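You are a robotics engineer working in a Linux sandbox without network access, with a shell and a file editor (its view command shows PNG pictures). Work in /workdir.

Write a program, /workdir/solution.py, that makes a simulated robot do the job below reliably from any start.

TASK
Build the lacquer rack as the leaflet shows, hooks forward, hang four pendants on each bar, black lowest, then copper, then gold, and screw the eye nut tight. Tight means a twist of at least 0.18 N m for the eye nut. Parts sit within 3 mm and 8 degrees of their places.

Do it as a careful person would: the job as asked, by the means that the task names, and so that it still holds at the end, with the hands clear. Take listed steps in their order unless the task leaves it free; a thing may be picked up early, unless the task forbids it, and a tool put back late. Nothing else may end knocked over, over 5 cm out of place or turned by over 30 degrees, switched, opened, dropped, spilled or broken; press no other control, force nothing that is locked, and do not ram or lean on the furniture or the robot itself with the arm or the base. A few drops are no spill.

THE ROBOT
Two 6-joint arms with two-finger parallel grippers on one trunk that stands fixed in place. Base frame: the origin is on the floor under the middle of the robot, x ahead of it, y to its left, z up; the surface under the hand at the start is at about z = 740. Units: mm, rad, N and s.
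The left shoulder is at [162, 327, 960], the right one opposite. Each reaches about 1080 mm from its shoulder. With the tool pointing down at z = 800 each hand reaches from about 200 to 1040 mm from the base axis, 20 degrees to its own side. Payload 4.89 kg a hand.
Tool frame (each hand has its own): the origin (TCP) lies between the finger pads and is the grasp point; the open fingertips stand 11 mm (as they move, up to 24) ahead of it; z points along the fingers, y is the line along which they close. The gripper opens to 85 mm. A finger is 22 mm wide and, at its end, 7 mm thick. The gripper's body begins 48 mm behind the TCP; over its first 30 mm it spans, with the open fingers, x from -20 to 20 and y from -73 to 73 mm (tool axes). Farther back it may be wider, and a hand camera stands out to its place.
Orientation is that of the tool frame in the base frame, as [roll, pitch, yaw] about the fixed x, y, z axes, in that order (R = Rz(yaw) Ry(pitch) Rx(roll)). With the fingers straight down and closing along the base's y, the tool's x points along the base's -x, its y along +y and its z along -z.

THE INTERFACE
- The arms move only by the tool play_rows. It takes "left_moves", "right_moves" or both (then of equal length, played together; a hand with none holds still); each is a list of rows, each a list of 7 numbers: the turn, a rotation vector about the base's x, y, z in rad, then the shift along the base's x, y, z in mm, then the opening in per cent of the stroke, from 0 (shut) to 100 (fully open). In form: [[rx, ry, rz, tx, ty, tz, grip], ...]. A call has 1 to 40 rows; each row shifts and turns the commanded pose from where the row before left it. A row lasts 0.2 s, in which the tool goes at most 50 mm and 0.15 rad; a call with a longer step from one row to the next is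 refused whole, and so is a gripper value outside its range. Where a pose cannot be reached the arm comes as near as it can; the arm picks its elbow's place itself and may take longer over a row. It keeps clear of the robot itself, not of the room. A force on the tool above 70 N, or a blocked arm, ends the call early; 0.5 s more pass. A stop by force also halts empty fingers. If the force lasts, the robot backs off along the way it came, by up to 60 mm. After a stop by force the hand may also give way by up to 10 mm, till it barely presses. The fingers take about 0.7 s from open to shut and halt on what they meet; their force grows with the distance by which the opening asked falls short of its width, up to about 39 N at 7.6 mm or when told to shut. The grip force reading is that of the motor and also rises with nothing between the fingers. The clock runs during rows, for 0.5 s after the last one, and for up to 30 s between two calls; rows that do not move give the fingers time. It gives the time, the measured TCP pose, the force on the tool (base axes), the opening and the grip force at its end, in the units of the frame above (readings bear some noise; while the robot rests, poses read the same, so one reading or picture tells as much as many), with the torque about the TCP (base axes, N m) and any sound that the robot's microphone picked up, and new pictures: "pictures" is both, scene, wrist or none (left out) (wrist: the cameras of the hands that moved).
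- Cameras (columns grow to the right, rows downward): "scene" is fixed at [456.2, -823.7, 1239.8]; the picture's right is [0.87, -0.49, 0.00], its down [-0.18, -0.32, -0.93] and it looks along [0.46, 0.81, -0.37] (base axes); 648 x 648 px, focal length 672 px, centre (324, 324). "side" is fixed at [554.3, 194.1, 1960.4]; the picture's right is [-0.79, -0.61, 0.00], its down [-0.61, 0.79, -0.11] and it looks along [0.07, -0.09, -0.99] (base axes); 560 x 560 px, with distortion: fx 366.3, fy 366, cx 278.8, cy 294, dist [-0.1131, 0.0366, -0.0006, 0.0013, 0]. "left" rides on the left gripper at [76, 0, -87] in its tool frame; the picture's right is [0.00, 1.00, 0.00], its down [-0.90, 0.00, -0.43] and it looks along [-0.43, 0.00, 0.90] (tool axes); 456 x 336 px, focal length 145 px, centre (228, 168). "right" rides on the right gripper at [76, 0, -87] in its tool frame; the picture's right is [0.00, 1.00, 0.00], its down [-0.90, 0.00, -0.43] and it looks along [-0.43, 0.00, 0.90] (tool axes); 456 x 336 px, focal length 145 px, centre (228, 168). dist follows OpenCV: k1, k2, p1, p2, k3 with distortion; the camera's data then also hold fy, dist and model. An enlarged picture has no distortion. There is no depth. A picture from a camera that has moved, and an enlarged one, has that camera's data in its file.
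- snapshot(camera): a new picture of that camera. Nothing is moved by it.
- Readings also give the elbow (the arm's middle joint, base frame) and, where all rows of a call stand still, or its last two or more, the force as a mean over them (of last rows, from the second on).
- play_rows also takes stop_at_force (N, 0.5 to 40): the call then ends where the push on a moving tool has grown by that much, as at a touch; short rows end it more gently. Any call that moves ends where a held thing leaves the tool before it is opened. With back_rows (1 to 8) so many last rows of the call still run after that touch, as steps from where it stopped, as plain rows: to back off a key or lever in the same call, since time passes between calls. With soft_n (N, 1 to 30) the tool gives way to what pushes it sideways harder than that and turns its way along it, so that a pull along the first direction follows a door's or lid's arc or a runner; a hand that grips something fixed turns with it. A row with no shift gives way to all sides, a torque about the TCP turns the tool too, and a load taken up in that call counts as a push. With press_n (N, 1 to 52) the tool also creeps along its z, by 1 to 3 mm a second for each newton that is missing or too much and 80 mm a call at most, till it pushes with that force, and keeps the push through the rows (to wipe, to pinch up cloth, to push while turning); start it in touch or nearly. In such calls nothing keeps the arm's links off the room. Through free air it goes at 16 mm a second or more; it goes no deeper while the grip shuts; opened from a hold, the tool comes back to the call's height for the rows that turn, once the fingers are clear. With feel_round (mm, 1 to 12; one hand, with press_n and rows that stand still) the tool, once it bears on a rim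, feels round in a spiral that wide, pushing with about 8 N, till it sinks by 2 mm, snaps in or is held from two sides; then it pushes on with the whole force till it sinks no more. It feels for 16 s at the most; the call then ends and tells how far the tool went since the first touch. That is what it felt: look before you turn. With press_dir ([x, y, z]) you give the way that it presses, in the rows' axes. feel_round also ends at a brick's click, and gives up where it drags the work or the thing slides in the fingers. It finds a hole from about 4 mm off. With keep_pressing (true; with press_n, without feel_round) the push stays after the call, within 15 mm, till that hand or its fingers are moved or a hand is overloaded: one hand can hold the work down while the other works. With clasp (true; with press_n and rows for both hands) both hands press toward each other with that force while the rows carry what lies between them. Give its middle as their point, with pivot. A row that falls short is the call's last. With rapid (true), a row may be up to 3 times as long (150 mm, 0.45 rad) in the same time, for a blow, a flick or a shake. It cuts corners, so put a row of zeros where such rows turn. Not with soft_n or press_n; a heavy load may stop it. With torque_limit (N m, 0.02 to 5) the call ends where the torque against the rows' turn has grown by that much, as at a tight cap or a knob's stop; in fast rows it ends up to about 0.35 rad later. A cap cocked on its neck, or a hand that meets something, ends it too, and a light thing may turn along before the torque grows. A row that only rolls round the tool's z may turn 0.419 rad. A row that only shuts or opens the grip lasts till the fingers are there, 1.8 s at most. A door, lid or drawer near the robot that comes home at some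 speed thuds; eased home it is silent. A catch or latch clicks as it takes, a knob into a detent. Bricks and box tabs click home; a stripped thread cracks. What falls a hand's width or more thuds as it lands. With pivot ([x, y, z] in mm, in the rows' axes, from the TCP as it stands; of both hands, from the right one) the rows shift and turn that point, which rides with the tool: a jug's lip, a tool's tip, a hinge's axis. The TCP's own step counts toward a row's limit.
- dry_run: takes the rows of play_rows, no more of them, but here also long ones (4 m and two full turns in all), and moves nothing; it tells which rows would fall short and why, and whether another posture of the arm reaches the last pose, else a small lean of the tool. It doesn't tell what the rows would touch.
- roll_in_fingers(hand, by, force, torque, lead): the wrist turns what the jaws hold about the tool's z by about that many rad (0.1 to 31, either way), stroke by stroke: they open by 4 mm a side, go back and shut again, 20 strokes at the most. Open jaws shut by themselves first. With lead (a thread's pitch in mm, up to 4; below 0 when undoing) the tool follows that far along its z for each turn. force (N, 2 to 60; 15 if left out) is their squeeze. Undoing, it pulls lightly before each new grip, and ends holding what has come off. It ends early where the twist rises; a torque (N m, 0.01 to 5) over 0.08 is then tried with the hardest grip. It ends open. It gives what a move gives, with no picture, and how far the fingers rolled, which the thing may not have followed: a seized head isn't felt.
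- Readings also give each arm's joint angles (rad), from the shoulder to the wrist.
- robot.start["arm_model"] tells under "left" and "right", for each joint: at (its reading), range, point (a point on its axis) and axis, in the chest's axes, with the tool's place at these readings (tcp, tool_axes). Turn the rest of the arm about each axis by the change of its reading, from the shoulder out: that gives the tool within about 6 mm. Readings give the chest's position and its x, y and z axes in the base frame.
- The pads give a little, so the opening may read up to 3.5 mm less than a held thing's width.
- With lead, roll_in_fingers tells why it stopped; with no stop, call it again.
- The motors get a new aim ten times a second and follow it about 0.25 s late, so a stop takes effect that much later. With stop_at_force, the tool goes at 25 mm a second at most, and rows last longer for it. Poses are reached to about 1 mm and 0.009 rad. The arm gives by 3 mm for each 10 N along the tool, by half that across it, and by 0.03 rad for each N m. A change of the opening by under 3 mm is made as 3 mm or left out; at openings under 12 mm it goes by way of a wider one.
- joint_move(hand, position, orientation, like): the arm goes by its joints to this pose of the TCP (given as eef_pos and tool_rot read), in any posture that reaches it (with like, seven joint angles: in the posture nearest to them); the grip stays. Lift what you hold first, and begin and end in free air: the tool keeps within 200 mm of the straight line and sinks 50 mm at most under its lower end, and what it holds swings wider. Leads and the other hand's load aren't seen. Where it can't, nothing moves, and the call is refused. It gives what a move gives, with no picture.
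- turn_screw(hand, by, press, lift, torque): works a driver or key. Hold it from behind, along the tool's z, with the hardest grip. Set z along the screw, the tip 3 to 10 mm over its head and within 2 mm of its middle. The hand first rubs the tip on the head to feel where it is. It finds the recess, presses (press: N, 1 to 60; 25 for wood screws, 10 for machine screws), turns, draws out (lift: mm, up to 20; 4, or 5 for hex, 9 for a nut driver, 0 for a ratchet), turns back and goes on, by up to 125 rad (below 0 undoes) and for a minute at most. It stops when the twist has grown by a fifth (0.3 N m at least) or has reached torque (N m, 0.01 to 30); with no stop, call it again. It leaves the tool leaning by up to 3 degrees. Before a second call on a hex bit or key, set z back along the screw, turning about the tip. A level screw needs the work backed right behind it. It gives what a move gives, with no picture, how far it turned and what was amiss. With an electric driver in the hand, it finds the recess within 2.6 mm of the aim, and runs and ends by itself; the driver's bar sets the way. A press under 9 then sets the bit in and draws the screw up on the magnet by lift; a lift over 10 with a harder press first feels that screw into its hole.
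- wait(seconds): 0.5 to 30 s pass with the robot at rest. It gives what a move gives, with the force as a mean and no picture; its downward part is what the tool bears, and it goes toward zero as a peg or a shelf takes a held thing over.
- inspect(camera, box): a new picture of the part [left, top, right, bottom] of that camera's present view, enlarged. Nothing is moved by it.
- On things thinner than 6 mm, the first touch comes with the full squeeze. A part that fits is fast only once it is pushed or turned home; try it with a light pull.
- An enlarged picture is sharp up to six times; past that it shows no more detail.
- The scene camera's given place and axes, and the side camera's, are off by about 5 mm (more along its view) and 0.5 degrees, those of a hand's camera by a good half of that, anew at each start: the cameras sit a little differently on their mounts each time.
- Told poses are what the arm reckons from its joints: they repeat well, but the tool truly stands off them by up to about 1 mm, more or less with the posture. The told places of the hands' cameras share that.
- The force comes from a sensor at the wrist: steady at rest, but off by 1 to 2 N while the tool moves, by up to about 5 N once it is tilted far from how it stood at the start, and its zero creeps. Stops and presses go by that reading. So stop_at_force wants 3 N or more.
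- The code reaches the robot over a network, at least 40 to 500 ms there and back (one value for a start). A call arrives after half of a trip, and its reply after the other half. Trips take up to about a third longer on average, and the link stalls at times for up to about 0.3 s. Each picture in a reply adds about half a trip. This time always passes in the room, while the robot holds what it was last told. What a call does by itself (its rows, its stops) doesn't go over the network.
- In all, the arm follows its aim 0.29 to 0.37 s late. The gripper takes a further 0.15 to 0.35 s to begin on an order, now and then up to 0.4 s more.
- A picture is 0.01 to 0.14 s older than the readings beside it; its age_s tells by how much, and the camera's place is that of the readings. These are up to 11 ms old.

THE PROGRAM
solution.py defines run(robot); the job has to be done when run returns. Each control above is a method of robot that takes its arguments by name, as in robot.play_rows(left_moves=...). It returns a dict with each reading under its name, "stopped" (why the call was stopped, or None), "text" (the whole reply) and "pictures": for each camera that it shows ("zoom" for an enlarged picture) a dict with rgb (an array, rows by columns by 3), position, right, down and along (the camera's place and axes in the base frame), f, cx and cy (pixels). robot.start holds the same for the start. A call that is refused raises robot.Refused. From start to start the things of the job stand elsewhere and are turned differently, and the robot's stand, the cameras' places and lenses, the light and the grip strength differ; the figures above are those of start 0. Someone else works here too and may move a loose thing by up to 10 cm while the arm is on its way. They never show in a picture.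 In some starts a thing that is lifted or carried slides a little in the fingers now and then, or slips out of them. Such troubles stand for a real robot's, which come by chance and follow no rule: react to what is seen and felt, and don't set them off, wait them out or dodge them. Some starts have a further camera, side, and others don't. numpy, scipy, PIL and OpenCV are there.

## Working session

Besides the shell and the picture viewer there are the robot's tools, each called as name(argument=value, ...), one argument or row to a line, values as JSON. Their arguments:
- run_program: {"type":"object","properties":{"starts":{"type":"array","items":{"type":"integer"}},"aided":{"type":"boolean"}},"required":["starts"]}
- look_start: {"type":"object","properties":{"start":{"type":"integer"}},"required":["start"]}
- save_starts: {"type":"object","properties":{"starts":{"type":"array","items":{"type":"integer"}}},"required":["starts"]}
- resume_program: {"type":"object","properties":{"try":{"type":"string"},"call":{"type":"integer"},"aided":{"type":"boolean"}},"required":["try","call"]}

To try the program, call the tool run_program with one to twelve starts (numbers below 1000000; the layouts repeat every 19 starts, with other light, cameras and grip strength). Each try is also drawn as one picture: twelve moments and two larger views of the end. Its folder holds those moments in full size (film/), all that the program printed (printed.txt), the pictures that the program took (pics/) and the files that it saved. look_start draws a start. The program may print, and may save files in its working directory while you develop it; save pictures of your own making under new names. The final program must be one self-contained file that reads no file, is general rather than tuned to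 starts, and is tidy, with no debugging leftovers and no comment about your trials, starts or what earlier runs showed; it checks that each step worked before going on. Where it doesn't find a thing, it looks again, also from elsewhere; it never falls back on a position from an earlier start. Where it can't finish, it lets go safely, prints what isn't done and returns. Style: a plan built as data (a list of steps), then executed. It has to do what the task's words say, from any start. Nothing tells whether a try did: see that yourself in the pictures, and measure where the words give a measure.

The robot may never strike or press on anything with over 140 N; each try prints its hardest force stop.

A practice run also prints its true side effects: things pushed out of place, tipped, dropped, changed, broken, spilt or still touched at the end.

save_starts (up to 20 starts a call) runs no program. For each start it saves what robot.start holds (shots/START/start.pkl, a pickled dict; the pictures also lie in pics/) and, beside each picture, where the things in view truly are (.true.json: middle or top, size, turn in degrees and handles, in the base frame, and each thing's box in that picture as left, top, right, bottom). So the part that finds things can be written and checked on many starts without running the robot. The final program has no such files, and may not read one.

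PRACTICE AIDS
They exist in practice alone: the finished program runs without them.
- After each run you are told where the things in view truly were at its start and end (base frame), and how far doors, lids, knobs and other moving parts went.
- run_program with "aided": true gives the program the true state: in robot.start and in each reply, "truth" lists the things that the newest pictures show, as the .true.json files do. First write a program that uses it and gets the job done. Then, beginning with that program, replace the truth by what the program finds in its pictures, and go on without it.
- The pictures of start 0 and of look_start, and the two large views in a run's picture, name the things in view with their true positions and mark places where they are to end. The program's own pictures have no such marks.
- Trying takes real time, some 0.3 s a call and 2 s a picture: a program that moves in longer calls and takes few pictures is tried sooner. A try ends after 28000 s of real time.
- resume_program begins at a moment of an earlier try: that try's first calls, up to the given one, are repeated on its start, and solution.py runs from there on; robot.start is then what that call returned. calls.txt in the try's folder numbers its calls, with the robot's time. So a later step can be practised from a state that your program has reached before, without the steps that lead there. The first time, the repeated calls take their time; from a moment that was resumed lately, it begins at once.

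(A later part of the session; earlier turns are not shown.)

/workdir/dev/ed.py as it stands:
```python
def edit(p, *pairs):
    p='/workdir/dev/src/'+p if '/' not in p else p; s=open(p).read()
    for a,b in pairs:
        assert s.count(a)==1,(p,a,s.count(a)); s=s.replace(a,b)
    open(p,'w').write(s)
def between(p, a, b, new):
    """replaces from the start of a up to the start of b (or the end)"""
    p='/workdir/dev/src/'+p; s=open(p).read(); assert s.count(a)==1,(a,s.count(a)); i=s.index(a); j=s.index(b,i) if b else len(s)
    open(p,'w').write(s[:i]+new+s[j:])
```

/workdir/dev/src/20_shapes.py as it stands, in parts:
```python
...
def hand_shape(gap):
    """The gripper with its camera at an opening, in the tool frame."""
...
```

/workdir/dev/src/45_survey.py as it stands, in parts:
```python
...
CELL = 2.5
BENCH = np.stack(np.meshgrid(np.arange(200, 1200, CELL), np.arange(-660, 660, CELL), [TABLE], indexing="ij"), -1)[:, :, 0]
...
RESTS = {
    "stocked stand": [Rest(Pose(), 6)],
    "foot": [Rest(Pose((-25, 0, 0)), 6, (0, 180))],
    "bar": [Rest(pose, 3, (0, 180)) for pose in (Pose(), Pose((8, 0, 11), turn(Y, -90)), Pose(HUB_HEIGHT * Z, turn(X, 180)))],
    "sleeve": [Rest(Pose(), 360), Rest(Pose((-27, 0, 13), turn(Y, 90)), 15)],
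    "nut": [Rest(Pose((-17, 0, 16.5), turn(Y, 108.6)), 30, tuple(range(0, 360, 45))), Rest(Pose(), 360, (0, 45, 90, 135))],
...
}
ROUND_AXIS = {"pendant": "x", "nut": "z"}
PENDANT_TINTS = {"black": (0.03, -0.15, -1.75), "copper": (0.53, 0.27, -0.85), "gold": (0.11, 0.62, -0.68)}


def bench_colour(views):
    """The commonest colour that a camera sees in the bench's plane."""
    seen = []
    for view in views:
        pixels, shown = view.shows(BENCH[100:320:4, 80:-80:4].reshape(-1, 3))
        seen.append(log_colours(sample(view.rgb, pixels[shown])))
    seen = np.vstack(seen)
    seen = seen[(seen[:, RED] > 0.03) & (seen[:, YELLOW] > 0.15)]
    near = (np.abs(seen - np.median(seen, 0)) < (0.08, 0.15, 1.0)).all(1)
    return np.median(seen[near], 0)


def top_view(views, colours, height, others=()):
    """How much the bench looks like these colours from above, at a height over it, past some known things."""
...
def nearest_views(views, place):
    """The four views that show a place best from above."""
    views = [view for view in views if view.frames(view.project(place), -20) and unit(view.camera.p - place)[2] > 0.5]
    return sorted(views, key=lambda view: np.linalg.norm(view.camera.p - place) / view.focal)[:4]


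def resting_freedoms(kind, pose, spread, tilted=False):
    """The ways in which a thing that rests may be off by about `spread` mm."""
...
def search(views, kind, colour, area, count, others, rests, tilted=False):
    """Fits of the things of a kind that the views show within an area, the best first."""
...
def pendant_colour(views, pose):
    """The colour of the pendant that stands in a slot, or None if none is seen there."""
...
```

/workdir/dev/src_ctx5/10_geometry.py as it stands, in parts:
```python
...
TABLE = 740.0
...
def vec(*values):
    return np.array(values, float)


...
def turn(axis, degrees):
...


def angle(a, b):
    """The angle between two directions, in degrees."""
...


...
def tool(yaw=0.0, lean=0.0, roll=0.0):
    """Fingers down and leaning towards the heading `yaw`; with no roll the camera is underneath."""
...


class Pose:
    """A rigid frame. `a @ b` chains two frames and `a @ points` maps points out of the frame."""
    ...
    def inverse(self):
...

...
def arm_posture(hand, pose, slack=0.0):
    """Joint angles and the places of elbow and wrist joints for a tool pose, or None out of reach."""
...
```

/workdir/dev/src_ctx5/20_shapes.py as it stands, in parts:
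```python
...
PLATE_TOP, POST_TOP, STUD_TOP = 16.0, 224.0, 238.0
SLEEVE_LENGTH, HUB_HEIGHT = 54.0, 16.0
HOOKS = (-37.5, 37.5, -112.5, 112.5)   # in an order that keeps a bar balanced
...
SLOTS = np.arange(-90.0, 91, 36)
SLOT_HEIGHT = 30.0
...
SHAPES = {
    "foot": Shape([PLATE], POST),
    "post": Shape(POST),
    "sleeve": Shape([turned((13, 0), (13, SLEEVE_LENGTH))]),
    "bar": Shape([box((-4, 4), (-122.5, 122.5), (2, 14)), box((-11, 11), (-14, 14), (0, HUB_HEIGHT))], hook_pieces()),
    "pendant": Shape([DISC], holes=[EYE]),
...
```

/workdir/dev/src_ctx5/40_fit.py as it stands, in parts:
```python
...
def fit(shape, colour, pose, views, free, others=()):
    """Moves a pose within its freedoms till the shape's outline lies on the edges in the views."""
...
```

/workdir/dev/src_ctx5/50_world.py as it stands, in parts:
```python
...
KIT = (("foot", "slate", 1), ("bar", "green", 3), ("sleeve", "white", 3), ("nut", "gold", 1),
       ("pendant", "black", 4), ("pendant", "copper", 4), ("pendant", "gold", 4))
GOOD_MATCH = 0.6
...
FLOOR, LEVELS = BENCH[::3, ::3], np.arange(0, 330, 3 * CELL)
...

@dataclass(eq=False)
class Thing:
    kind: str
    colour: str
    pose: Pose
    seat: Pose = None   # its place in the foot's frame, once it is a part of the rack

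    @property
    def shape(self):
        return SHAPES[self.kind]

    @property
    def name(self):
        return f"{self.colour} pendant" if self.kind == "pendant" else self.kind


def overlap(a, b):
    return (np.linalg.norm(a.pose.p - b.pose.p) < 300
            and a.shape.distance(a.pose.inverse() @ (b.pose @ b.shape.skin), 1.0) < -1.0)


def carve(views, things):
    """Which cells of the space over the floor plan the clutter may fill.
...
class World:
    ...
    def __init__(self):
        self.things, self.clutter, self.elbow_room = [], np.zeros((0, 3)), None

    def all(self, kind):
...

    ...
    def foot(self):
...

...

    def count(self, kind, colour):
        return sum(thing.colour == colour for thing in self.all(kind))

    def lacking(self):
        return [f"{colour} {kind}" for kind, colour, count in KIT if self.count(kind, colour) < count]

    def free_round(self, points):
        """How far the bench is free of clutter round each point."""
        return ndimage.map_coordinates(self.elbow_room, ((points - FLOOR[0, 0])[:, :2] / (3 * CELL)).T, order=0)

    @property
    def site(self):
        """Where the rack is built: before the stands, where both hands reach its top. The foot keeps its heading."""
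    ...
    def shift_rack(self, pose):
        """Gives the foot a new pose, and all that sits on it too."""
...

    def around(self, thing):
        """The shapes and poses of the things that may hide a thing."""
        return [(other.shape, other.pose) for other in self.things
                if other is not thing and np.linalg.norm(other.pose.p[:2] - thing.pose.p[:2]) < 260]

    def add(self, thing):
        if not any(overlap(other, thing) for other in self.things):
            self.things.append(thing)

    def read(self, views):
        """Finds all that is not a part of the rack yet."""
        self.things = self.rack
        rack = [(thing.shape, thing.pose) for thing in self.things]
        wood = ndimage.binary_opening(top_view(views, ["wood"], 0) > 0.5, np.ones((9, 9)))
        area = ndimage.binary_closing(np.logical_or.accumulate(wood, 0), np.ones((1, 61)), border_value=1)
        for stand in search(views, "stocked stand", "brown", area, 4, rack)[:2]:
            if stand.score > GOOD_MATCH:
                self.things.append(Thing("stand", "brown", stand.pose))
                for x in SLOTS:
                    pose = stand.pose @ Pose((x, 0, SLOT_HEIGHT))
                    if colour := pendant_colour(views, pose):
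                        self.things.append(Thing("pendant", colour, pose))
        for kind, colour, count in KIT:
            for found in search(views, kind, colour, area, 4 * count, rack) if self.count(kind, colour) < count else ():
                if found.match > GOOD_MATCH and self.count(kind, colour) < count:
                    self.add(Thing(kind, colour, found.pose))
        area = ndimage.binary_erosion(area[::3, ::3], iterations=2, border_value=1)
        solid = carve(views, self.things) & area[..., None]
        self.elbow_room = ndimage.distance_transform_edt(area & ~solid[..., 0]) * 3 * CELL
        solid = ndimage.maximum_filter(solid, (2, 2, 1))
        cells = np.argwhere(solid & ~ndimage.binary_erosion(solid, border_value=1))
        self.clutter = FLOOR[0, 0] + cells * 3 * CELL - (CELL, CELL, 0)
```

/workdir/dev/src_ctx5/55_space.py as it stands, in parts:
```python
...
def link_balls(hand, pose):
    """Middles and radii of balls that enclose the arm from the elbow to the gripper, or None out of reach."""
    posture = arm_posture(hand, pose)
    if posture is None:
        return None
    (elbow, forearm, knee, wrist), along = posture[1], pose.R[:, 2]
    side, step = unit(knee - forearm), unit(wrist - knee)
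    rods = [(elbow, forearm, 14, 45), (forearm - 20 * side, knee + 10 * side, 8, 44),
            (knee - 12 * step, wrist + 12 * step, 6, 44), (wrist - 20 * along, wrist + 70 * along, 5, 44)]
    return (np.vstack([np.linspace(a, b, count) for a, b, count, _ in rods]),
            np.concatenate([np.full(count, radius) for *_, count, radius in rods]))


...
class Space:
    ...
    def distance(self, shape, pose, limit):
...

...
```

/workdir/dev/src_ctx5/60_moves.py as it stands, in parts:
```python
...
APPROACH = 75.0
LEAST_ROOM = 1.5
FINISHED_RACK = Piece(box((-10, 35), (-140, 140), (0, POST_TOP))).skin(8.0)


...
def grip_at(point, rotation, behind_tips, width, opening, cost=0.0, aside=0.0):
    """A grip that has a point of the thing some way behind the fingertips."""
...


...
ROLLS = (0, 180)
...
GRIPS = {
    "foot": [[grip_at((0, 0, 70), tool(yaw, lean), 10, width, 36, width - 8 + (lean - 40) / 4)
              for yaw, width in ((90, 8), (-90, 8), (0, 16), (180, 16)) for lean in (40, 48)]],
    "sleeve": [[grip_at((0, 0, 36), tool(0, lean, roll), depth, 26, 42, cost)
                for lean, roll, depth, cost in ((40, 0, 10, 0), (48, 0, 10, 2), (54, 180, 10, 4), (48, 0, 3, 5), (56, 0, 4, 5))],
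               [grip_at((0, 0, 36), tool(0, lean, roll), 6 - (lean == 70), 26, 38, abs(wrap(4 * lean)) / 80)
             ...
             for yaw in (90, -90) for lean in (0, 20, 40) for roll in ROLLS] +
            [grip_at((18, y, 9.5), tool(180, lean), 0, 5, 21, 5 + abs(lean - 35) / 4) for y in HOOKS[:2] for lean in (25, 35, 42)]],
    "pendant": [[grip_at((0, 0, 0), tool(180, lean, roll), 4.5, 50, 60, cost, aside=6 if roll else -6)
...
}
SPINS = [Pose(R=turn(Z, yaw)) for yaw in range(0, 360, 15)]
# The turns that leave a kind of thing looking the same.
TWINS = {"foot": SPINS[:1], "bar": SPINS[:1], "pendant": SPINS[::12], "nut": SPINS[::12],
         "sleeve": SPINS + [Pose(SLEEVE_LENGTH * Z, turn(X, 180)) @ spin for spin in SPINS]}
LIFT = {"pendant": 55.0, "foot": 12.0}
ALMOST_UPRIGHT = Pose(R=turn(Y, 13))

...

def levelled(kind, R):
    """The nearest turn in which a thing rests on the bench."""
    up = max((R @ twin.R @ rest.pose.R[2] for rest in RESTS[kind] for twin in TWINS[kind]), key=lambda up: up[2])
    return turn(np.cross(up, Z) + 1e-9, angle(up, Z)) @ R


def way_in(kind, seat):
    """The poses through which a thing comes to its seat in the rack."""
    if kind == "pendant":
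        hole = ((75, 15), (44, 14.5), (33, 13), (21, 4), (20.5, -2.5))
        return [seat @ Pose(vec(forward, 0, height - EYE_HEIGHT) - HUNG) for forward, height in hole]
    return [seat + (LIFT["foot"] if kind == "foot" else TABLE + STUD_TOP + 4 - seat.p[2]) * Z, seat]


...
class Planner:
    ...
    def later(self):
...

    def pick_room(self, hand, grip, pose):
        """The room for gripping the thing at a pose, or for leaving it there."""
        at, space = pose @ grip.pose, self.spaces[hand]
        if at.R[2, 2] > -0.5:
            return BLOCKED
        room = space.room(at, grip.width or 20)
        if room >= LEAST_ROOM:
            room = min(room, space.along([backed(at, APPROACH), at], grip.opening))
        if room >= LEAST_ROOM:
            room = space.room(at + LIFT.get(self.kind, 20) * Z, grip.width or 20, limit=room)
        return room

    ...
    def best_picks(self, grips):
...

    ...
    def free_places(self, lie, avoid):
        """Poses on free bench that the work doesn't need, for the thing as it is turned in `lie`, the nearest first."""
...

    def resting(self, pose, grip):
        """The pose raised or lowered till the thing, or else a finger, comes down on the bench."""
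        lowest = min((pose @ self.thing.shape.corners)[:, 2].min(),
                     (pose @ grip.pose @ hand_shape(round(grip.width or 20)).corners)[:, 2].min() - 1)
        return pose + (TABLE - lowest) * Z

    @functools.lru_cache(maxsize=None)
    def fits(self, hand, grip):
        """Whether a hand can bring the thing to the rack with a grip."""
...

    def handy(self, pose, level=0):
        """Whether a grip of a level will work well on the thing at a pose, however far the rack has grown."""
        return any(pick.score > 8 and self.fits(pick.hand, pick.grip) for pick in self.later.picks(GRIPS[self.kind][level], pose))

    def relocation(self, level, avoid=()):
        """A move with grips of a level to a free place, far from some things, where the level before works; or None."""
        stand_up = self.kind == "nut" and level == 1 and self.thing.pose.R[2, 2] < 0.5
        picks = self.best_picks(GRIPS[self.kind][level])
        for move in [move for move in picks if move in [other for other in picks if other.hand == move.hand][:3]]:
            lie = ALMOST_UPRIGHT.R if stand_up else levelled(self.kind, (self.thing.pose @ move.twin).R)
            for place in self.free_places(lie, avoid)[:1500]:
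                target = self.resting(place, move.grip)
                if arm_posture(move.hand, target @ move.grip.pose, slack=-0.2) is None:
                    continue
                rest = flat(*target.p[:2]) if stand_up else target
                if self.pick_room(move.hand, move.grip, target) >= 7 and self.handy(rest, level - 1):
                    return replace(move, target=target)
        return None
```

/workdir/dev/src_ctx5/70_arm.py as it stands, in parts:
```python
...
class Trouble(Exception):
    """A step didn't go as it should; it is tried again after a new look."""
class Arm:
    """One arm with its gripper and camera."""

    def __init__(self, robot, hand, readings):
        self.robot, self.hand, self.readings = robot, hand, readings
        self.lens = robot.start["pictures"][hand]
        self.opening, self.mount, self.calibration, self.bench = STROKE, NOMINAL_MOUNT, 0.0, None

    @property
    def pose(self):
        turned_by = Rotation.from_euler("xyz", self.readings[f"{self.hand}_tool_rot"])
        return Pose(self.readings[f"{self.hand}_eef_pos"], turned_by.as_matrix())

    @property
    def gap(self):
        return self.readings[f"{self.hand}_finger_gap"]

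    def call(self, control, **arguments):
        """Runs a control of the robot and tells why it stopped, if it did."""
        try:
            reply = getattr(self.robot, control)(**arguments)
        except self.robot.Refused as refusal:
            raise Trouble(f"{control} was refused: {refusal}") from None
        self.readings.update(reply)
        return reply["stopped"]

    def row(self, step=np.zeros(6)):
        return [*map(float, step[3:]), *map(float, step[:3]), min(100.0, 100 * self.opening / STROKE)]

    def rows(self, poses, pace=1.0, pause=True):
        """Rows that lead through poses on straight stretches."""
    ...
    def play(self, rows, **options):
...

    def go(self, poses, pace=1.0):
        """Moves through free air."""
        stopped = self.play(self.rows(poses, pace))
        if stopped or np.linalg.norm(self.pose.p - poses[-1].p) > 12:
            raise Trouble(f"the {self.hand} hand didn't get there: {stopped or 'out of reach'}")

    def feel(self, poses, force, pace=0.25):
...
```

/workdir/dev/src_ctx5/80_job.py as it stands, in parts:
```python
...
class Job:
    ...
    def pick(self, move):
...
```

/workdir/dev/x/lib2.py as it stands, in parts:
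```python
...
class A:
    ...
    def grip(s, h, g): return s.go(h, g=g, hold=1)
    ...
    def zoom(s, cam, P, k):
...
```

```bash
cd /workdir && cat dev/ed.py dev/common.py dev/ov.py dev/tr.sh dev/mkworld.py dev/mockall.sh; ls runs | tail -30; ls dev dev/x dev/cache | head -150 | tr '\n' ' '
```

```text
def edit(p, *pairs):
    p='/workdir/dev/src/'+p if '/' not in p else p; s=open(p).read()
    for a,b in pairs:
        assert s.count(a)==1,(p,a,s.count(a)); s=s.replace(a,b)
    open(p,'w').write(s)
def between(p, a, b, new):
    """replaces from the start of a up to the start of b (or the end)"""
    p='/workdir/dev/src/'+p; s=open(p).read(); assert s.count(a)==1,(a,s.count(a)); i=s.index(a); j=s.index(b,i) if b else len(s)
    open(p,'w').write(s[:i]+new+s[j:])
import sys,pickle,json,glob,time; sys.path.insert(0,'/workdir/dev')
import recs
from montage import montage
exec(compile(recs.source(),'src','exec'))
np.set_printoptions(precision=2,suppress=True,linewidth=200)
def tpose(s,h): return Pose(s[h+'_eef_pos'],Rotation.from_euler('xyz',s[h+'_tool_rot']).as_matrix())
def told(p): return Pose(p['position'],np.array([p['right'],p['down'],p['along']]).T)
def truth(start):
    T={}
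    for f in glob.glob(f'/workdir/shots/{start%19}/pics/*.true.json'):
        for t in json.load(open(f))['things']: T[(t['name'],tuple(t['centre']))]=t
    return list(T.values())
def tpart(t):
    n=t['name']; c=np.array(t['centre']); R=turn(Z,t['yaw']-90)
    if 'foot' in n: return 'foot',Pose(c-25*R[:,0]-119*Z,R)
    if 'bar' in n: return 'bar',Pose(c-11.5*R[:,0]-8*Z,R)
    if 'sleeve' in n: return 'sleeve',Pose(c-27*Z)
    return n.split()[0],Pose(c,R)
def shot(s): return pickle.load(open(f'/workdir/shots/{s}/start.pkl','rb'))
def survey_views(run,zoom=True):
    P=recs.pics(run); M={}
    for p in P:
        if p['cam'] in HANDS and 280<p['f']<300 and p['cam'] not in M: M[p['cam']]=calibrate_mount(p)[0]
    V=[]
    for p in P:
        if p['cam'] in HANDS and (200<p['f']<280 if zoom else p['f']<200):
            h=p['cam']; T=tpose(p['state'],h); v=View(p,T@M[h],T,p['state'][h+'_finger_gap']); v.name=h; v.raw=p['rgb']; V.append(v)
    return V
def with_bench(V):
    for h in HANDS:
        b=bench_colour([v for v in V if v.name==h])
        for v in V:
            if v.name==h: v.bench=b
    return V
def draw(v,items,k=2,crop=None):
    im=cv2.resize(getattr(v,'raw',v.rgb.astype('u1')),None,fx=k,fy=k,interpolation=cv2.INTER_CUBIC); U=[]
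    for shape,pose,*o in items:
        p,n,c=outline(shape,pose,v,*o); uv=(v.project(p)+.5)*k-.5; U.append(uv)
        for u,cc in zip(uv,c): im[int(round(u[1])),int(round(u[0]))]=(255,0,255) if cc else (0,255,255)
    if crop:
        U=np.vstack(U); m=((U.min(0)+U.max(0))/2 if len(U) else np.array([400,300])).astype(int); x=np.clip(m[0]-crop//2,0,im.shape[1]-crop); y=np.clip(m[1]-crop//2,0,im.shape[0]-crop); im=im[y:y+crop,x:x+crop]
    return im
def cached(s):
    V=[]
    for p,c,h,b,n in pickle.load(open(f'/workdir/dev/cache/V{s}.pkl','rb')):
        v=View(p,Pose(*c),Pose(*h),85,b); v.name=n; v.raw=p['rgb']; V.append(v)
    return V
def world(S,stuck=False):
    w=World(); T,w.clutter,w.elbow_room=pickle.load(open(f'/workdir/dev/cache/W{S}.pkl','rb'))
    w.things=[Thing(k,c,Pose(p,R)) for k,c,p,R in T]
    if stuck:
        T=pickle.load(open(f'/tmp/stuck{S}.pkl','rb')); w.things=[Thing(k,c,Pose(p,R),None if pl is None else Pose(pl)) for k,c,p,R,pl in T]
    return w
def why(space,pose,gap):
    links=link_balls(space.hand,pose)
    if links is None: return 'IK'
    (balls,radii),hand=links,hand_shape(round(gap)); corners,fingers=pose@hand.corners,hand.corners[:,2]>-30
    trunk=np.vstack([corners,balls[14:]-radii[14:,None]*X])
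    d=dict(tip=corners[fingers,2].min()-TABLE,body=corners[~fingers,2].min()-TABLE,armT=(balls[:,2]-radii).min()-TABLE-10,arm=(space.tall.query(balls,distance_upper_bound=120)[0]-radii).min()-8,trunk=np.maximum(trunk[:,0]-TRUNK_FRONT,np.abs(trunk[:,1])-TRUNK_SIDE).min(),hand=space.distance(hand,pose,15))
    return ' '.join(f'{k}={v:.1f}' for k,v in d.items() if v<15)
def plan_view(w,marks=(),k=.55):
    im=np.full((int(1000*k),int(1320*k),3),235,'u1'); px=lambda P:np.c_[(660-P[:,1])*k,(1200-P[:,0])*k].round().astype(np.int32)
    er=cv2.resize((w.elbow_room>0).astype('u1')[::-1,::-1],im.shape[1::-1],interpolation=0); im[er==0]=170
    C=w.clutter[np.argsort(w.clutter[:,2])]
    for u,z in zip(px(C),C[:,2]): cv2.circle(im,tuple(map(int,u)),2,(int(min(255,(z-740)*1.2)),80,int(max(0,200-(z-740)))),-1)
    col=dict(green=(0,150,0),white=(255,255,255),slate=(60,70,100),gold=(220,180,0),black=(0,0,0),copper=(200,90,30),brown=(120,80,40))
    for t in w.things:
        for pc in t.shape.pieces: cv2.fillConvexPoly(im,cv2.convexHull(px(t.pose@pc.corners)),col[t.colour])
    for P,c in marks:
        for u in px(np.atleast_2d(P)): cv2.circle(im,tuple(map(int,u)),2,c,-1)
    return im
"""ov(run, call, [(kind, pose)...]) -> picture of a look with outlines"""
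exec(open('/workdir/dev/common.py').read())
@functools.lru_cache(None)
def runinfo(run):
    P=recs.pics(run); M={}; Q={}
    for p in P:
        if p['cam'] in HANDS and p['zoom'] and abs(p['f']-290)<8 and p['state'][p['cam']+'_finger_gap']>80 and Q.get(p['cam'],0)<.75:
            m,q=calibrate_mount(p)
            if q>Q.get(p['cam'],0): M[p['cam']],Q[p['cam']]=m,q
    V={}
    for p in P:
        if p['cam'] in HANDS and p['zoom']:
            h=p['cam']; T=tpose(p['state'],h); v=View(p,T@M[h],T,p['state'][h+'_finger_gap']); v.name=h; v.raw=p['rgb']; v.truth=p['state'].get('truth'); V[p['call']]=v
    S=[v for c,v in V.items() if c<25 and 225<v.focal<240]
    for h in HANDS:
        b=bench_colour([v for v in S if v.name==h])
        for v in V.values():
            if v.name==h: v.bench=b
    return V
def callview(run,n):
    """n as in trace.txt (refused calls aren't counted there)"""
    return runinfo(run)[n]
def lying_nut(x,y,yaw): return Pose((x,y,756.5),turn(Z,yaw+180)@turn(Y,108.6))
def show(ims,cols,size=None,names=None): montage(ims,'/workdir/dev/v/m1.png',cols,size,names)
def grey(m): return np.repeat((m*255).astype('u1')[...,None],3,2)
# dev/tr.sh RUN [lines before]: the trace round each trouble
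grep -v "fit spot" runs/$1/trace.txt | grep -Ev "play l [0-9]+ \{\} .* gap 85" | sed -e 's/stopped in row \([0-9]*\) ([a-z]* hand): /ROW\1 /; s/; the commanded.*//; s/the force on the tool changed by as much as was asked.*/touch/; s/    play/ p/' | grep -B${2:-4} TROUBLE | cut -c1-${3:-150}
exec(open('/workdir/dev/common.py').read())
for s in map(int,sys.argv[1:]):
    t=time.time(); V=cached(s); W=World(); W.read(V)
    print(s,W.lacking(),len(W.clutter),f'{time.time()-t:.0f}s',end='; ')
    pickle.dump(([(t.kind,t.colour,t.pose.p,t.pose.R) for t in W.things],W.clutter,W.elbow_room),open(f'/workdir/dev/cache/W{s}.pkl','wb'))
cd /workdir; export OMP_NUM_THREADS=1 OPENBLAS_NUM_THREADS=1
(timeout 560 python3 dev/mock.py 0 1 2 3 4 5 6 7 8 > /tmp/mA.txt 2>&1 & timeout 560 python3 dev/mock.py 9 10 11 12 13 14 15 16 17 18 > /tmp/mB.txt 2>&1; wait); cat /tmp/mA.txt /tmp/mB.txt
012_start15
012_start4
012_start5
012_start6
012_start7
012_start8
012_start9
013_start16
013_start17
013_start18
014_start11
014_start17
014_start5
014_start6
015_start6
016_start6
017_start0
017_start1
017_start14
017_start7
018_start0
018_start14
018_start2
018_start3
018_start4
018_start6
018_start7
018_start9
019_start14
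020_start14
dev: S.pkl build.sh cache cache_old calfit.py call.py common.py dry.py ed.py mkworld.py mock.py mockall.sh montage.py ov.py pic.py recs.py rect.py src src_ctx4 src_ctx5 t_search.py t_world.py tr.sh v vc.py vlog.py x  dev/cache: V0.pkl V1.pkl V10.pkl V11.pkl V12.pkl V13.pkl V14.pkl V15.pkl V16.pkl V17.pkl V18.pkl V2.pkl V3.pkl V4.pkl V5.pkl V6.pkl V7.pkl V8.pkl V9.pkl W0.pkl W1.pkl W10.pkl W11.pkl W12.pkl W13.pkl W14.pkl W15.pkl W16.pkl W17.pkl W18.pkl W2.pkl W3.pkl W4.pkl W5.pkl W6.pkl W7.pkl W8.pkl W9.pkl  dev/x: e1.py e2.py e3.py e4.py e5.py e6.py e7.py e8.py lib.py lib2.py rec.py survey_only.py trace.py 
```

View /workdir/start0/pics/000_scene.png

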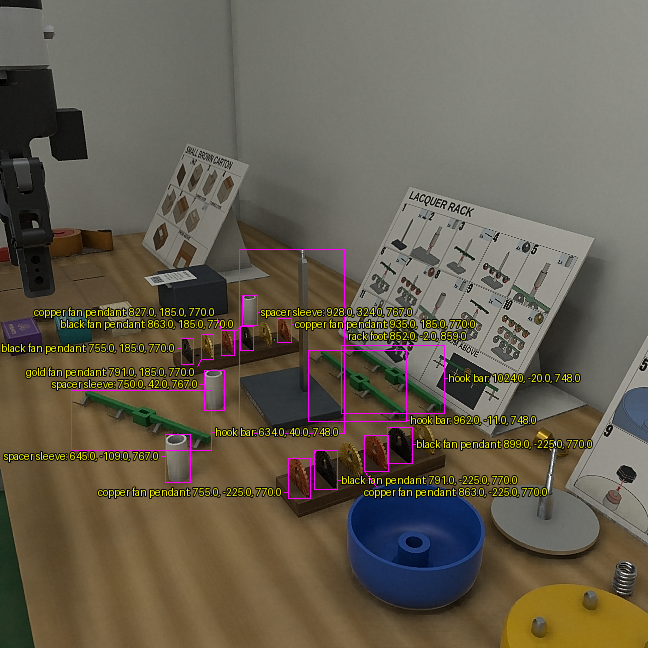

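```bash
cd /workdir && cat runs/018_*/trace.txt | grep -i "left the tool" | cut -c1-260 | head -8; echo; bash dev/tr.sh 018_start9 5 190 | head -60; grep -h "roll" runs/018_start0/trace.txt | cut -c1-260
```

```text
[121 234s]    play l 10 {} (908.2,52.7,821.8) F (0.7,0.3,0.4) gap 0.0 stopped in row 5 (left hand): the held thing left the tool; the commanded pose is now the 
[121 234s] TROUBLE the left hand didn't get there: stopped in row 5 (left hand): the held thing left the tool; the commanded pose is now the measured one
[76 164s]    play r 12 {} (771.3,-390.5,824.2) F (0.5,0.2,-0.5) gap 0.0 stopped in row 3 (right hand): the held thing left the tool; the commanded pose is now the
[76 164s] TROUBLE the right hand didn't get there: stopped in row 3 (right hand): the held thing left the tool; the commanded pose is now the measured one
[59 114s]    play r 10 {} (552.0,-222.1,787.6) F (-0.1,0.6,-0.1) gap 0.0 stopped in row 8 (right hand): the held thing left the tool; the commanded pose is now the
[59 114s] TROUBLE the right hand didn't get there: stopped in row 8 (right hand): the held thing left the tool; the commanded pose is now the measured one
[300 634s]    play r 31 {} (425.1,-214.4,966.6) F (0.0,0.8,-0.5) gap 11.9 stopped in row 24 (right hand): the held thing left the tool; the commanded pose is now th
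[300 634s] TROUBLE the right hand didn't get there: stopped in row 24 (right hand): the held thing left the tool; the commanded pose is now the measured one

[72 144s]   fit see_resting nut m0.68 e0.00 n356 d (0.5,0.0,0.0) (-0.0,-0.0,-0.3) at (799.3,-146.5,756.5) 29.4
[73 148s] p r 8 {'stop_': 10} (781.2,-155.7,766.1) F (-0.2,-0.8,-0.1) gap 45.9 
[74 151s] p r 1 {} (781.3,-155.9,766.4) F (-0.1,-1.1,0.5) gap 25.2 
[76 158s] p r 2 {'stop_': 10} (758.7,-150.2,765.6) F (-0.6,-1.0,5.3) gap 25.2 
[78 161s] p r 1 {} (758.7,-150.3,765.6) F (0.1,-0.9,-0.1) gap 46.5 
[80 163s] TROUBLE the nut didn't stay where it was put
--
[179 377s]   fit see_resting pendant m0.64 e0.00 n202 d (-0.6,-0.5,0.1) (0.5,-3.9,-0.0) at (798.6,-275.3,770.1) -180.0
[180 381s] p r 8 {'stop_': 10} (787.0,-275.0,783.7) F (0.0,0.2,0.4) gap 60.3 
[181 383s] p r 1 {} (786.6,-275.1,784.5) F (-0.8,-0.1,3.4) gap 49.5 
[183 389s]   fit see_held pendant m0.52 e0.00 n294 d (0.2,0.5,1.0) (-0.4,-0.7,-0.0) at (396.4,36.0,817.5) 71.6
[184 389s]   fit hang bar m0.36 e0.88 n47 d (0.0,-0.0,-0.0) (0.7,2.1,0.4) at (479.0,-71.6,810.0) 71.7
[184 389s] TROUBLE the bar isn't where it was
[186 397s] p r 5 {'stop_': 10} (788.4,-274.9,798.3) F (0.2,0.2,0.8) gap 49.5 ROW5 touch
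[186 397s] TROUBLE something is under the black pendant
--
[223 453s]   fit see_seated pendant m0.83 e0.00 n125 d (-0.6,-0.1,-1.7) (-1.6,0.5,-0.8) at (520.6,-65.3,798.2) 70.5
[223 453s]   fit see_seated pendant m0.84 e0.00 n160 d (-1.0,0.4,-0.8) (-0.9,0.8,-1.0) at (449.1,-40.8,799.3) 70.4
[223 453s]   fit see_seated pendant m0.03 e0.00 n208 d (-0.8,-0.3,0.6) (0.1,-0.2,-0.1) at (378.3,-17.4,801.0) 71.2
[224 457s] survey [('bar', '(873,-69,740)'), ('bar', '(736,-56,740)'), ('sleeve', '(952,-326,740)'), ('sleeve', '(842,207,740)'), ('nut', '(770,-149,740)')] ['black pendant']
[247 502s] survey [('bar', '(737,-56,740)'), ('bar', '(874,-69,740)'), ('sleeve', '(952,-326,740)'), ('sleeve', '(842,207,740)'), ('nut', '(770,-149,740)')] ['black pendant', 'copper pendant
[247 502s] TROUBLE no loose pendant is in sight
--
[282 574s]   fit see_seated pendant m0.76 e0.00 n116 d (-0.3,0.4,-2.3) (-0.5,0.2,0.2) at (591.7,-88.5,797.4) 71.5
[282 574s]   fit see_seated pendant m0.82 e0.00 n127 d (-0.3,-0.8,-1.5) (-1.5,0.7,-0.8) at (520.7,-65.6,798.4) 70.5
[282 574s]   fit see_seated pendant m0.81 e0.00 n161 d (-0.7,-0.2,-0.6) (-1.0,1.0,-0.7) at (449.3,-41.0,799.5) 70.6
[283 578s] survey [('bar', '(736,-56,740)'), ('bar', '(873,-69,740)'), ('sleeve', '(952,-327,740)'), ('sleeve', '(842,207,740)'), ('nut', '(770,-149,740)')] ['black pendant']
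[306 622s] survey [('bar', '(737,-56,740)'), ('bar', '(873,-70,740)'), ('sleeve', '(952,-326,740)'), ('sleeve', '(842,207,740)'), ('nut', '(770,-149,740)')] ['black pendant']
[306 622s] TROUBLE no loose pendant is in sight
[444 1015s]    roll r 0 {'by': 31, 'lead': 1, 'torqu': 0.28, 'force': 20} (619.1,-22.5,998.7) F (0.4,0.8,0.5) gap 39.3 
[445 1078s]    roll r 0 {'by': 31, 'lead': 1, 'torqu': 0.28, 'force': 20} (618.4,-22.9,996.5) F (0.5,1.1,0.4) gap 39.3 
[446 1115s]    roll r 0 {'by': 31, 'lead': 1, 'torqu': 0.28, 'force': 20} (618.9,-22.8,995.7) F (0.7,1.6,0.7) gap 38.9 the twist at the wrist rose to the torque asked for
```

```bash
cd /workdir && cat > /tmp/e1.py <<'EOF'
exec(open('/workdir/dev/ed.py').read())
# ---- 45: levelled / unrolled live with the rests
edit('45_survey.py',
('''ROUND_AXIS = {"pendant": "x", "nut": "z"}
''','''SPINS = [Pose(R=turn(Z, yaw)) for yaw in range(0, 360, 15)]
# The turns that leave a kind of thing looking the same.
TWINS = {"foot": SPINS[:1], "bar": SPINS[:1], "pendant": SPINS[::12], "nut": SPINS[::12],
         "sleeve": SPINS + [Pose(SLEEVE_LENGTH * Z, turn(X, 180)) @ spin for spin in SPINS]}
ROUND_AXIS = {"pendant": "x", "nut": "z"}
'''),
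('''def bench_colour(views):''','''def levelled(kind, pose):
    """The nearest pose in which a thing rests on level ground. A nut that lies is rolled about its own axis."""
    if kind == "nut" and pose.R[2, 2] < 0.9:
        pose = pose @ Pose(R=turn(Z, np.degrees(np.arctan(pose.R[2, 1] / pose.R[2, 0]))))
    ups = [pose.R @ twin.R @ rest.pose.R[2] for rest in RESTS[kind] if rest.level for twin in TWINS[kind]]
    up, middle = max(ups, key=lambda up: up[2]), SHAPES[kind].pieces[0].middle
    R = turn(np.cross(up, Z) + 1e-9, angle(up, Z)) @ pose.R
    return Pose(pose @ middle - R @ middle, R)


def bench_colour(views):'''))
between('50_world.py','@dataclass(eq=False)\nclass Thing','def overlap','''@dataclass(eq=False)
class Thing:
    kind: str
    colour: str
    pose: Pose
    seat: Pose = None   # its place in the foot's frame, once it is a part of the rack
    sure: bool = True   # false from when a hand goes for it till it is seen again

    @property
    def shape(self):
        return SHAPES[self.kind]

    @property
    def name(self):
        return f"{self.colour} pendant" if self.kind == "pendant" else self.kind


''')
edit('50_world.py',
('''        self.things, self.clutter, self.elbow_room = [], np.zeros((0, 3)), None
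''','''        self.things, self.lost, self.clutter = [], [], np.zeros((0, 3))
        self.bench = self.elbow_room = None   # maps of the bench: where it is, and how far it is free of clutter
        self.decoys = {}                      # maps of the clutter that has the colour of a part
'''),
('''    def count(self, kind, colour):
        return sum(thing.colour == colour for thing in self.all(kind))

    def lacking(self):
        return [f"{colour} {kind}" for kind, colour, count in KIT if self.count(kind, colour) < count]
''','''    def lacking(self):
        return [(kind, colour) for kind, colour, count in KIT if sum(thing.colour == colour for thing in self.all(kind)) < count]

    def slots(self):
        return [stand.pose @ Pose((x, 0, SLOT_HEIGHT)) for stand in self.all("stand") for x in SLOTS]

    def in_slot(self, thing):
        return thing.kind == "pendant" and any(np.linalg.norm(slot.p - thing.pose.p) < 8 for slot in self.slots())
'''))
between('50_world.py','    def around(self, thing)',None,'''    def around(self, thing):
        """The shapes and poses of the things that may hide a thing."""
        return [(other.shape, other.pose) for other in self.things
                if other is not thing and np.linalg.norm(other.pose.p[:2] - thing.pose.p[:2]) < 260]

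    def is_new(self, thing):
        return all(np.linalg.norm(other.middle - thing.middle) > 14 for other in self.all(thing.kind))

    def settle(self, thing):
        """Lays a thing that is nearly at rest onto the bench or the foot's plate, and lifts any other out of them."""
        level = levelled(thing.kind, thing.pose)
        corners, level_corners = thing.pose @ thing.shape.corners, level @ thing.shape.corners
        on_plate = self.foot.shape.coloured[0].distance(self.foot.pose.inverse() @ vec(*thing.middle[:2], TABLE + 8)) < 0
        ground = TABLE + PLATE_TOP * on_plate
        is_level = np.abs(level_corners - corners)[:, 2].max() < 3 or thing.kind == "nut"
        if is_level and abs(level_corners[:, 2].min() - ground) < 5:
            thing.pose = level + (ground - level_corners[:, 2].min()) * Z
        else:
            thing.pose = thing.pose + max(0.0, TABLE - corners[:, 2].min()) * Z

    def read(self, views):
        """Finds the things as they are laid out."""
        wood = ndimage.binary_opening(top_view(views, ["wood"], 0) > 0.5, np.ones((9, 9)))
        self.bench = ndimage.binary_closing(np.logical_or.accumulate(wood, 0), np.ones((1, 61)), border_value=1)
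        stands = search(views, "stocked stand", "brown", self.bench, 4, (), RESTS["stocked stand"])[:2]
        self.things = [Thing("stand", "brown", stand.pose) for stand in stands if stand.score > GOOD_MATCH]
        self.things += [Thing("pendant", colour, slot) for slot in self.slots() if (colour := pendant_colour(views, slot))]
        for kind, colour, count in KIT:
            for found in search(views, kind, colour, self.bench, 4 * count, (), RESTS[kind][:1]) if kind != "pendant" else ():
                thing = Thing(kind, colour, levelled(kind, found.pose))
                if found.match > GOOD_MATCH and (kind, colour) in self.lacking() and not any(overlap(other, thing) for other in self.things):
                    self.things.append(thing)
        self.map_clutter(views)
        cluttered = ndimage.zoom(self.elbow_room, 3, order=0)[:len(BENCH), :BENCH.shape[1]] < 10
        self.decoys = {colour: cluttered & ndimage.binary_dilation(top_view(views, [colour], 8) > 0.2, iterations=4)
                       for _, colour, _ in KIT}

    def map_clutter(self, views):
        area = ndimage.binary_erosion(self.bench[::3, ::3], iterations=2, border_value=1)
        solid = carve(views, self.things) & area[..., None]
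        self.elbow_room = ndimage.distance_transform_edt(area & ~solid[..., 0]) * 3 * CELL
        solid = ndimage.maximum_filter(solid, (2, 2, 1))
        cells = np.argwhere(solid & ~ndimage.binary_erosion(solid, border_value=1))
        self.clutter = FLOOR[0, 0] + cells * 3 * CELL - (CELL, CELL, 0)

    def confirms(self, views, thing):
        """Whether the views of a survey show a thing in its place."""
        free = resting_freedoms(thing.kind, thing.pose, 1.5)
        found = fit(thing.shape, thing.colour, thing.pose, nearest_views(views, thing.middle), free, self.around(thing))
        return thing.sure and found.match > 0.45

    def follow_foot(self, views):
        """Finds the foot again, with all that sits on it, if it has been moved."""
        if not self.confirms(views, self.foot):
            for found in search(views, "foot", "slate", self.bench, 3, (), RESTS["foot"])[:1]:
                about = found.pose.R[:, 0] @ self.foot.pose.R[:, 0] < 0
                self.shift_rack(found.pose @ Pose(50 * X, turn(Z, 180)) if about else found.pose)
        self.foot.sure = True

    def review(self, views):
        """Counts the loose things as lost whose places are in doubt."""
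        gone = [thing for thing in self.loose if not (thing.sure if thing.kind == "pendant" else self.confirms(views, thing))]
        self.things, self.lost = [thing for thing in self.things if thing not in gone], gone + self.lost

    def suspects(self, views, kind, colour):
        """Things that the views of a survey hint at, or that were lost, the likeliest first."""
        others = [(thing.shape, thing.pose) for thing in self.things]
        area = self.bench & ~self.decoys[colour]
        for thing in self.things:
            area &= (thing.colour != colour) | (np.linalg.norm((BENCH - thing.middle)[..., :2], axis=-1) > 14)
        found = search(views, kind, colour, area, 3, others, RESTS[kind])
        poses = [slot for slot in self.slots() if kind == "pendant" and pendant_colour(views, slot) == colour]
        poses += [one.pose for one in found if one.match > GOOD_MATCH]
        for thing in self.lost:
            if (thing.kind, thing.colour) == (kind, colour):
                poses.append(thing.pose + min(0.0, TABLE + 5 - (thing.pose @ thing.shape.corners)[:, 2].min()) * Z)
        poses += [self.foot.pose @ Pose(30 * X) @ RESTS[kind][0].pose] + [one.pose for one in found if one.match <= GOOD_MATCH]
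        return [thing for pose in poses if self.is_new(thing := Thing(kind, colour, pose))][:7]
''')
edit('50_world.py',('''    @property
    def name(self):''','''    @property
    def middle(self):
        return self.pose @ self.shape.pieces[0].middle

    @property
    def name(self):'''))
# ---- 55
edit('55_space.py',
('''    rods = [(elbow, forearm, 14, 45), (forearm - 20 * side, knee + 10 * side, 8, 44),
            (knee - 12 * step, wrist + 12 * step, 6, 44), (wrist - 20 * along, wrist + 70 * along, 5, 44)]''',
'''    rods = [(elbow + 7 * side, forearm + 7 * side, 14, 60), (forearm - 16 * side, knee + 6 * side, 8, 48),
            (knee - 8 * step, wrist + 8 * step, 6, 48), (wrist - 16 * along, wrist + 66 * along, 5, 46)]'''))
# ---- 60
between('60_moves.py','SPINS = [Pose(R=turn','LIFT = {','')
between('60_moves.py','def levelled(kind, R)','def way_in','''def suits(kind, grip, R):
    """Whether the fingers come from above, with a grip on a thing that is turned so."""
    return any((R @ twin.R @ grip.pose.R)[2, 2] <= STEEP_ENOUGH for twin in TWINS[kind])


''')
edit('60_moves.py',
('LEAST_ROOM = 1.5\n','LEAST_ROOM = 1.5\nSTEEP_ENOUGH = -0.5   # the upward part of the fingers\' direction, at most\n'),
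('if at.R[2, 2] > -0.5:','if at.R[2, 2] > STEEP_ENOUGH:'),
('''for y in HOOKS[:2] for lean in (25, 35, 42)]],''','''for y in HOOKS[:2] for lean in (25, 35, 42)],
            [grip_at((17, y, 8.5), tool(180, lean, roll), 0, 5, 21) for y in HOOKS[:2] for lean in (135, 142) for roll in ROLLS]],'''),
('''        return any(pick.score > 8 and self.fits(pick.hand, pick.grip) for pick in self.later.picks(GRIPS[self.kind][level], pose))''',
'''        picks = self.later.picks([grip for grip in GRIPS[self.kind][level] if suits(self.kind, grip, pose.R)], pose)
        return any(pick.score + pick.grip.cost * allowance > 8 and (level or self.fits(pick.hand, pick.grip)) for pick in picks)'''),
('def handy(self, pose, level=0):','def handy(self, pose, level=0, allowance=0.0):'))
between('60_moves.py','    def relocation(self',None,'''    def lies(self, move, level):
        """The turns in which a move can leave the thing for a grip of a level, each with the turn that it then takes."""
        rests = [levelled(self.kind, self.thing.pose @ move.twin).R]
        for rest in RESTS[self.kind]:
            if rest.level and not any(angle(rest.pose.R[2], R[2]) < 20 for R in rests):
                rests.append(rest.pose.R)
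        for rest in rests:
            lie = rest @ ALMOST_UPRIGHT.R if self.kind == "nut" and rest[2, 2] > 0.9 > self.thing.pose.R[2, 2] else rest
            if (lie @ move.grip.pose.R)[2, 2] <= STEEP_ENOUGH and any(suits(self.kind, grip, rest) for grip in GRIPS[self.kind][level]):
                yield lie, rest

    def relocation(self, level, avoid=()):
        """A move with grips of a level to a free place, far from some things, where the level before works; or None."""
        picks = self.best_picks(GRIPS[self.kind][level])
        for move in [move for move in picks if move in [other for other in picks if other.hand == move.hand][:3]]:
            for lie, rest in self.lies(move, level - 1):
                allowance = not any(suits(self.kind, grip, rest) and grip.cost < 4 for grip in GRIPS[self.kind][level - 1])
                for place in self.free_places(lie, avoid)[:1500]:
                    target = self.resting(place, move.grip)
                    if arm_posture(move.hand, target @ move.grip.pose, slack=-0.2) is None:
                        continue
                    settled = self.resting(Pose(target.p, target.R @ lie.T @ rest))
                    if self.pick_room(move.hand, move.grip, target) >= 7 and self.handy(settled, level - 1, allowance):
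                        return replace(move, target=target)
        return None
''')
edit('60_moves.py',('''    def resting(self, pose, grip):
        """The pose raised or lowered till the thing, or else a finger, comes down on the bench."""
        lowest = min((pose @ self.thing.shape.corners)[:, 2].min(),
                     (pose @ grip.pose @ hand_shape(round(grip.width or 20)).corners)[:, 2].min() - 1)
        return pose + (TABLE - lowest) * Z
''','''    def resting(self, pose, grip=None):
        """The pose raised or lowered till the thing, or else a finger, comes down on the bench."""
        lowest = (pose @ self.thing.shape.corners)[:, 2].min()
        if grip:
            lowest = min(lowest, (pose @ grip.pose @ hand_shape(round(grip.width or 20)).corners)[:, 2].min() - 1)
        return pose + (TABLE - lowest) * Z
'''))
# ---- 70
edit('70_arm.py',('''        stopped = self.play(self.rows(poses, pace))
        if stopped or np.linalg.norm(self.pose.p - poses[-1].p) > 12:
            raise Trouble(f"the {self.hand} hand didn't get there: {stopped or 'out of reach'}")
''','''        for way in poses, poses[-1:]:
            if stopped := self.play(self.rows(way, pace)):
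                raise Trouble(f"the {self.hand} hand didn't get there: {stopped}")
            if np.linalg.norm(self.pose.p - poses[-1].p) < 8:
                return
        raise Trouble(f"the {self.hand} hand doesn't reach that far")
'''),
('''        self.readings.update(reply)
        return reply["stopped"]
''','''        self.readings.update(reply)
        if any(words in (reply["stopped"] or "") for words in ("left the tool", "blocked")):
            raise Trouble(reply["stopped"])
        return reply["stopped"]
'''))
EOF
python3 /tmp/e1.py && echo ok; grep -h -i "blocked" runs/018_*/trace.txt | cut -c1-250 | head -5
```

```text
ok
[198 399s]    play r 22 {'stop_': 15} (624.3,-12.9,813.9) F (1.2,-0.5,0.0) gap 25.2 stopped in row 22 (right hand): the arm was blocked (forearm on something outside); the co
[199 400s]    play r 3 {'stop_': 15} (625.1,-12.5,811.1) F (0.7,0.0,-0.1) gap 25.2 stopped in row 3 (right hand): the arm was blocked; the commanded pose is now the measured
```

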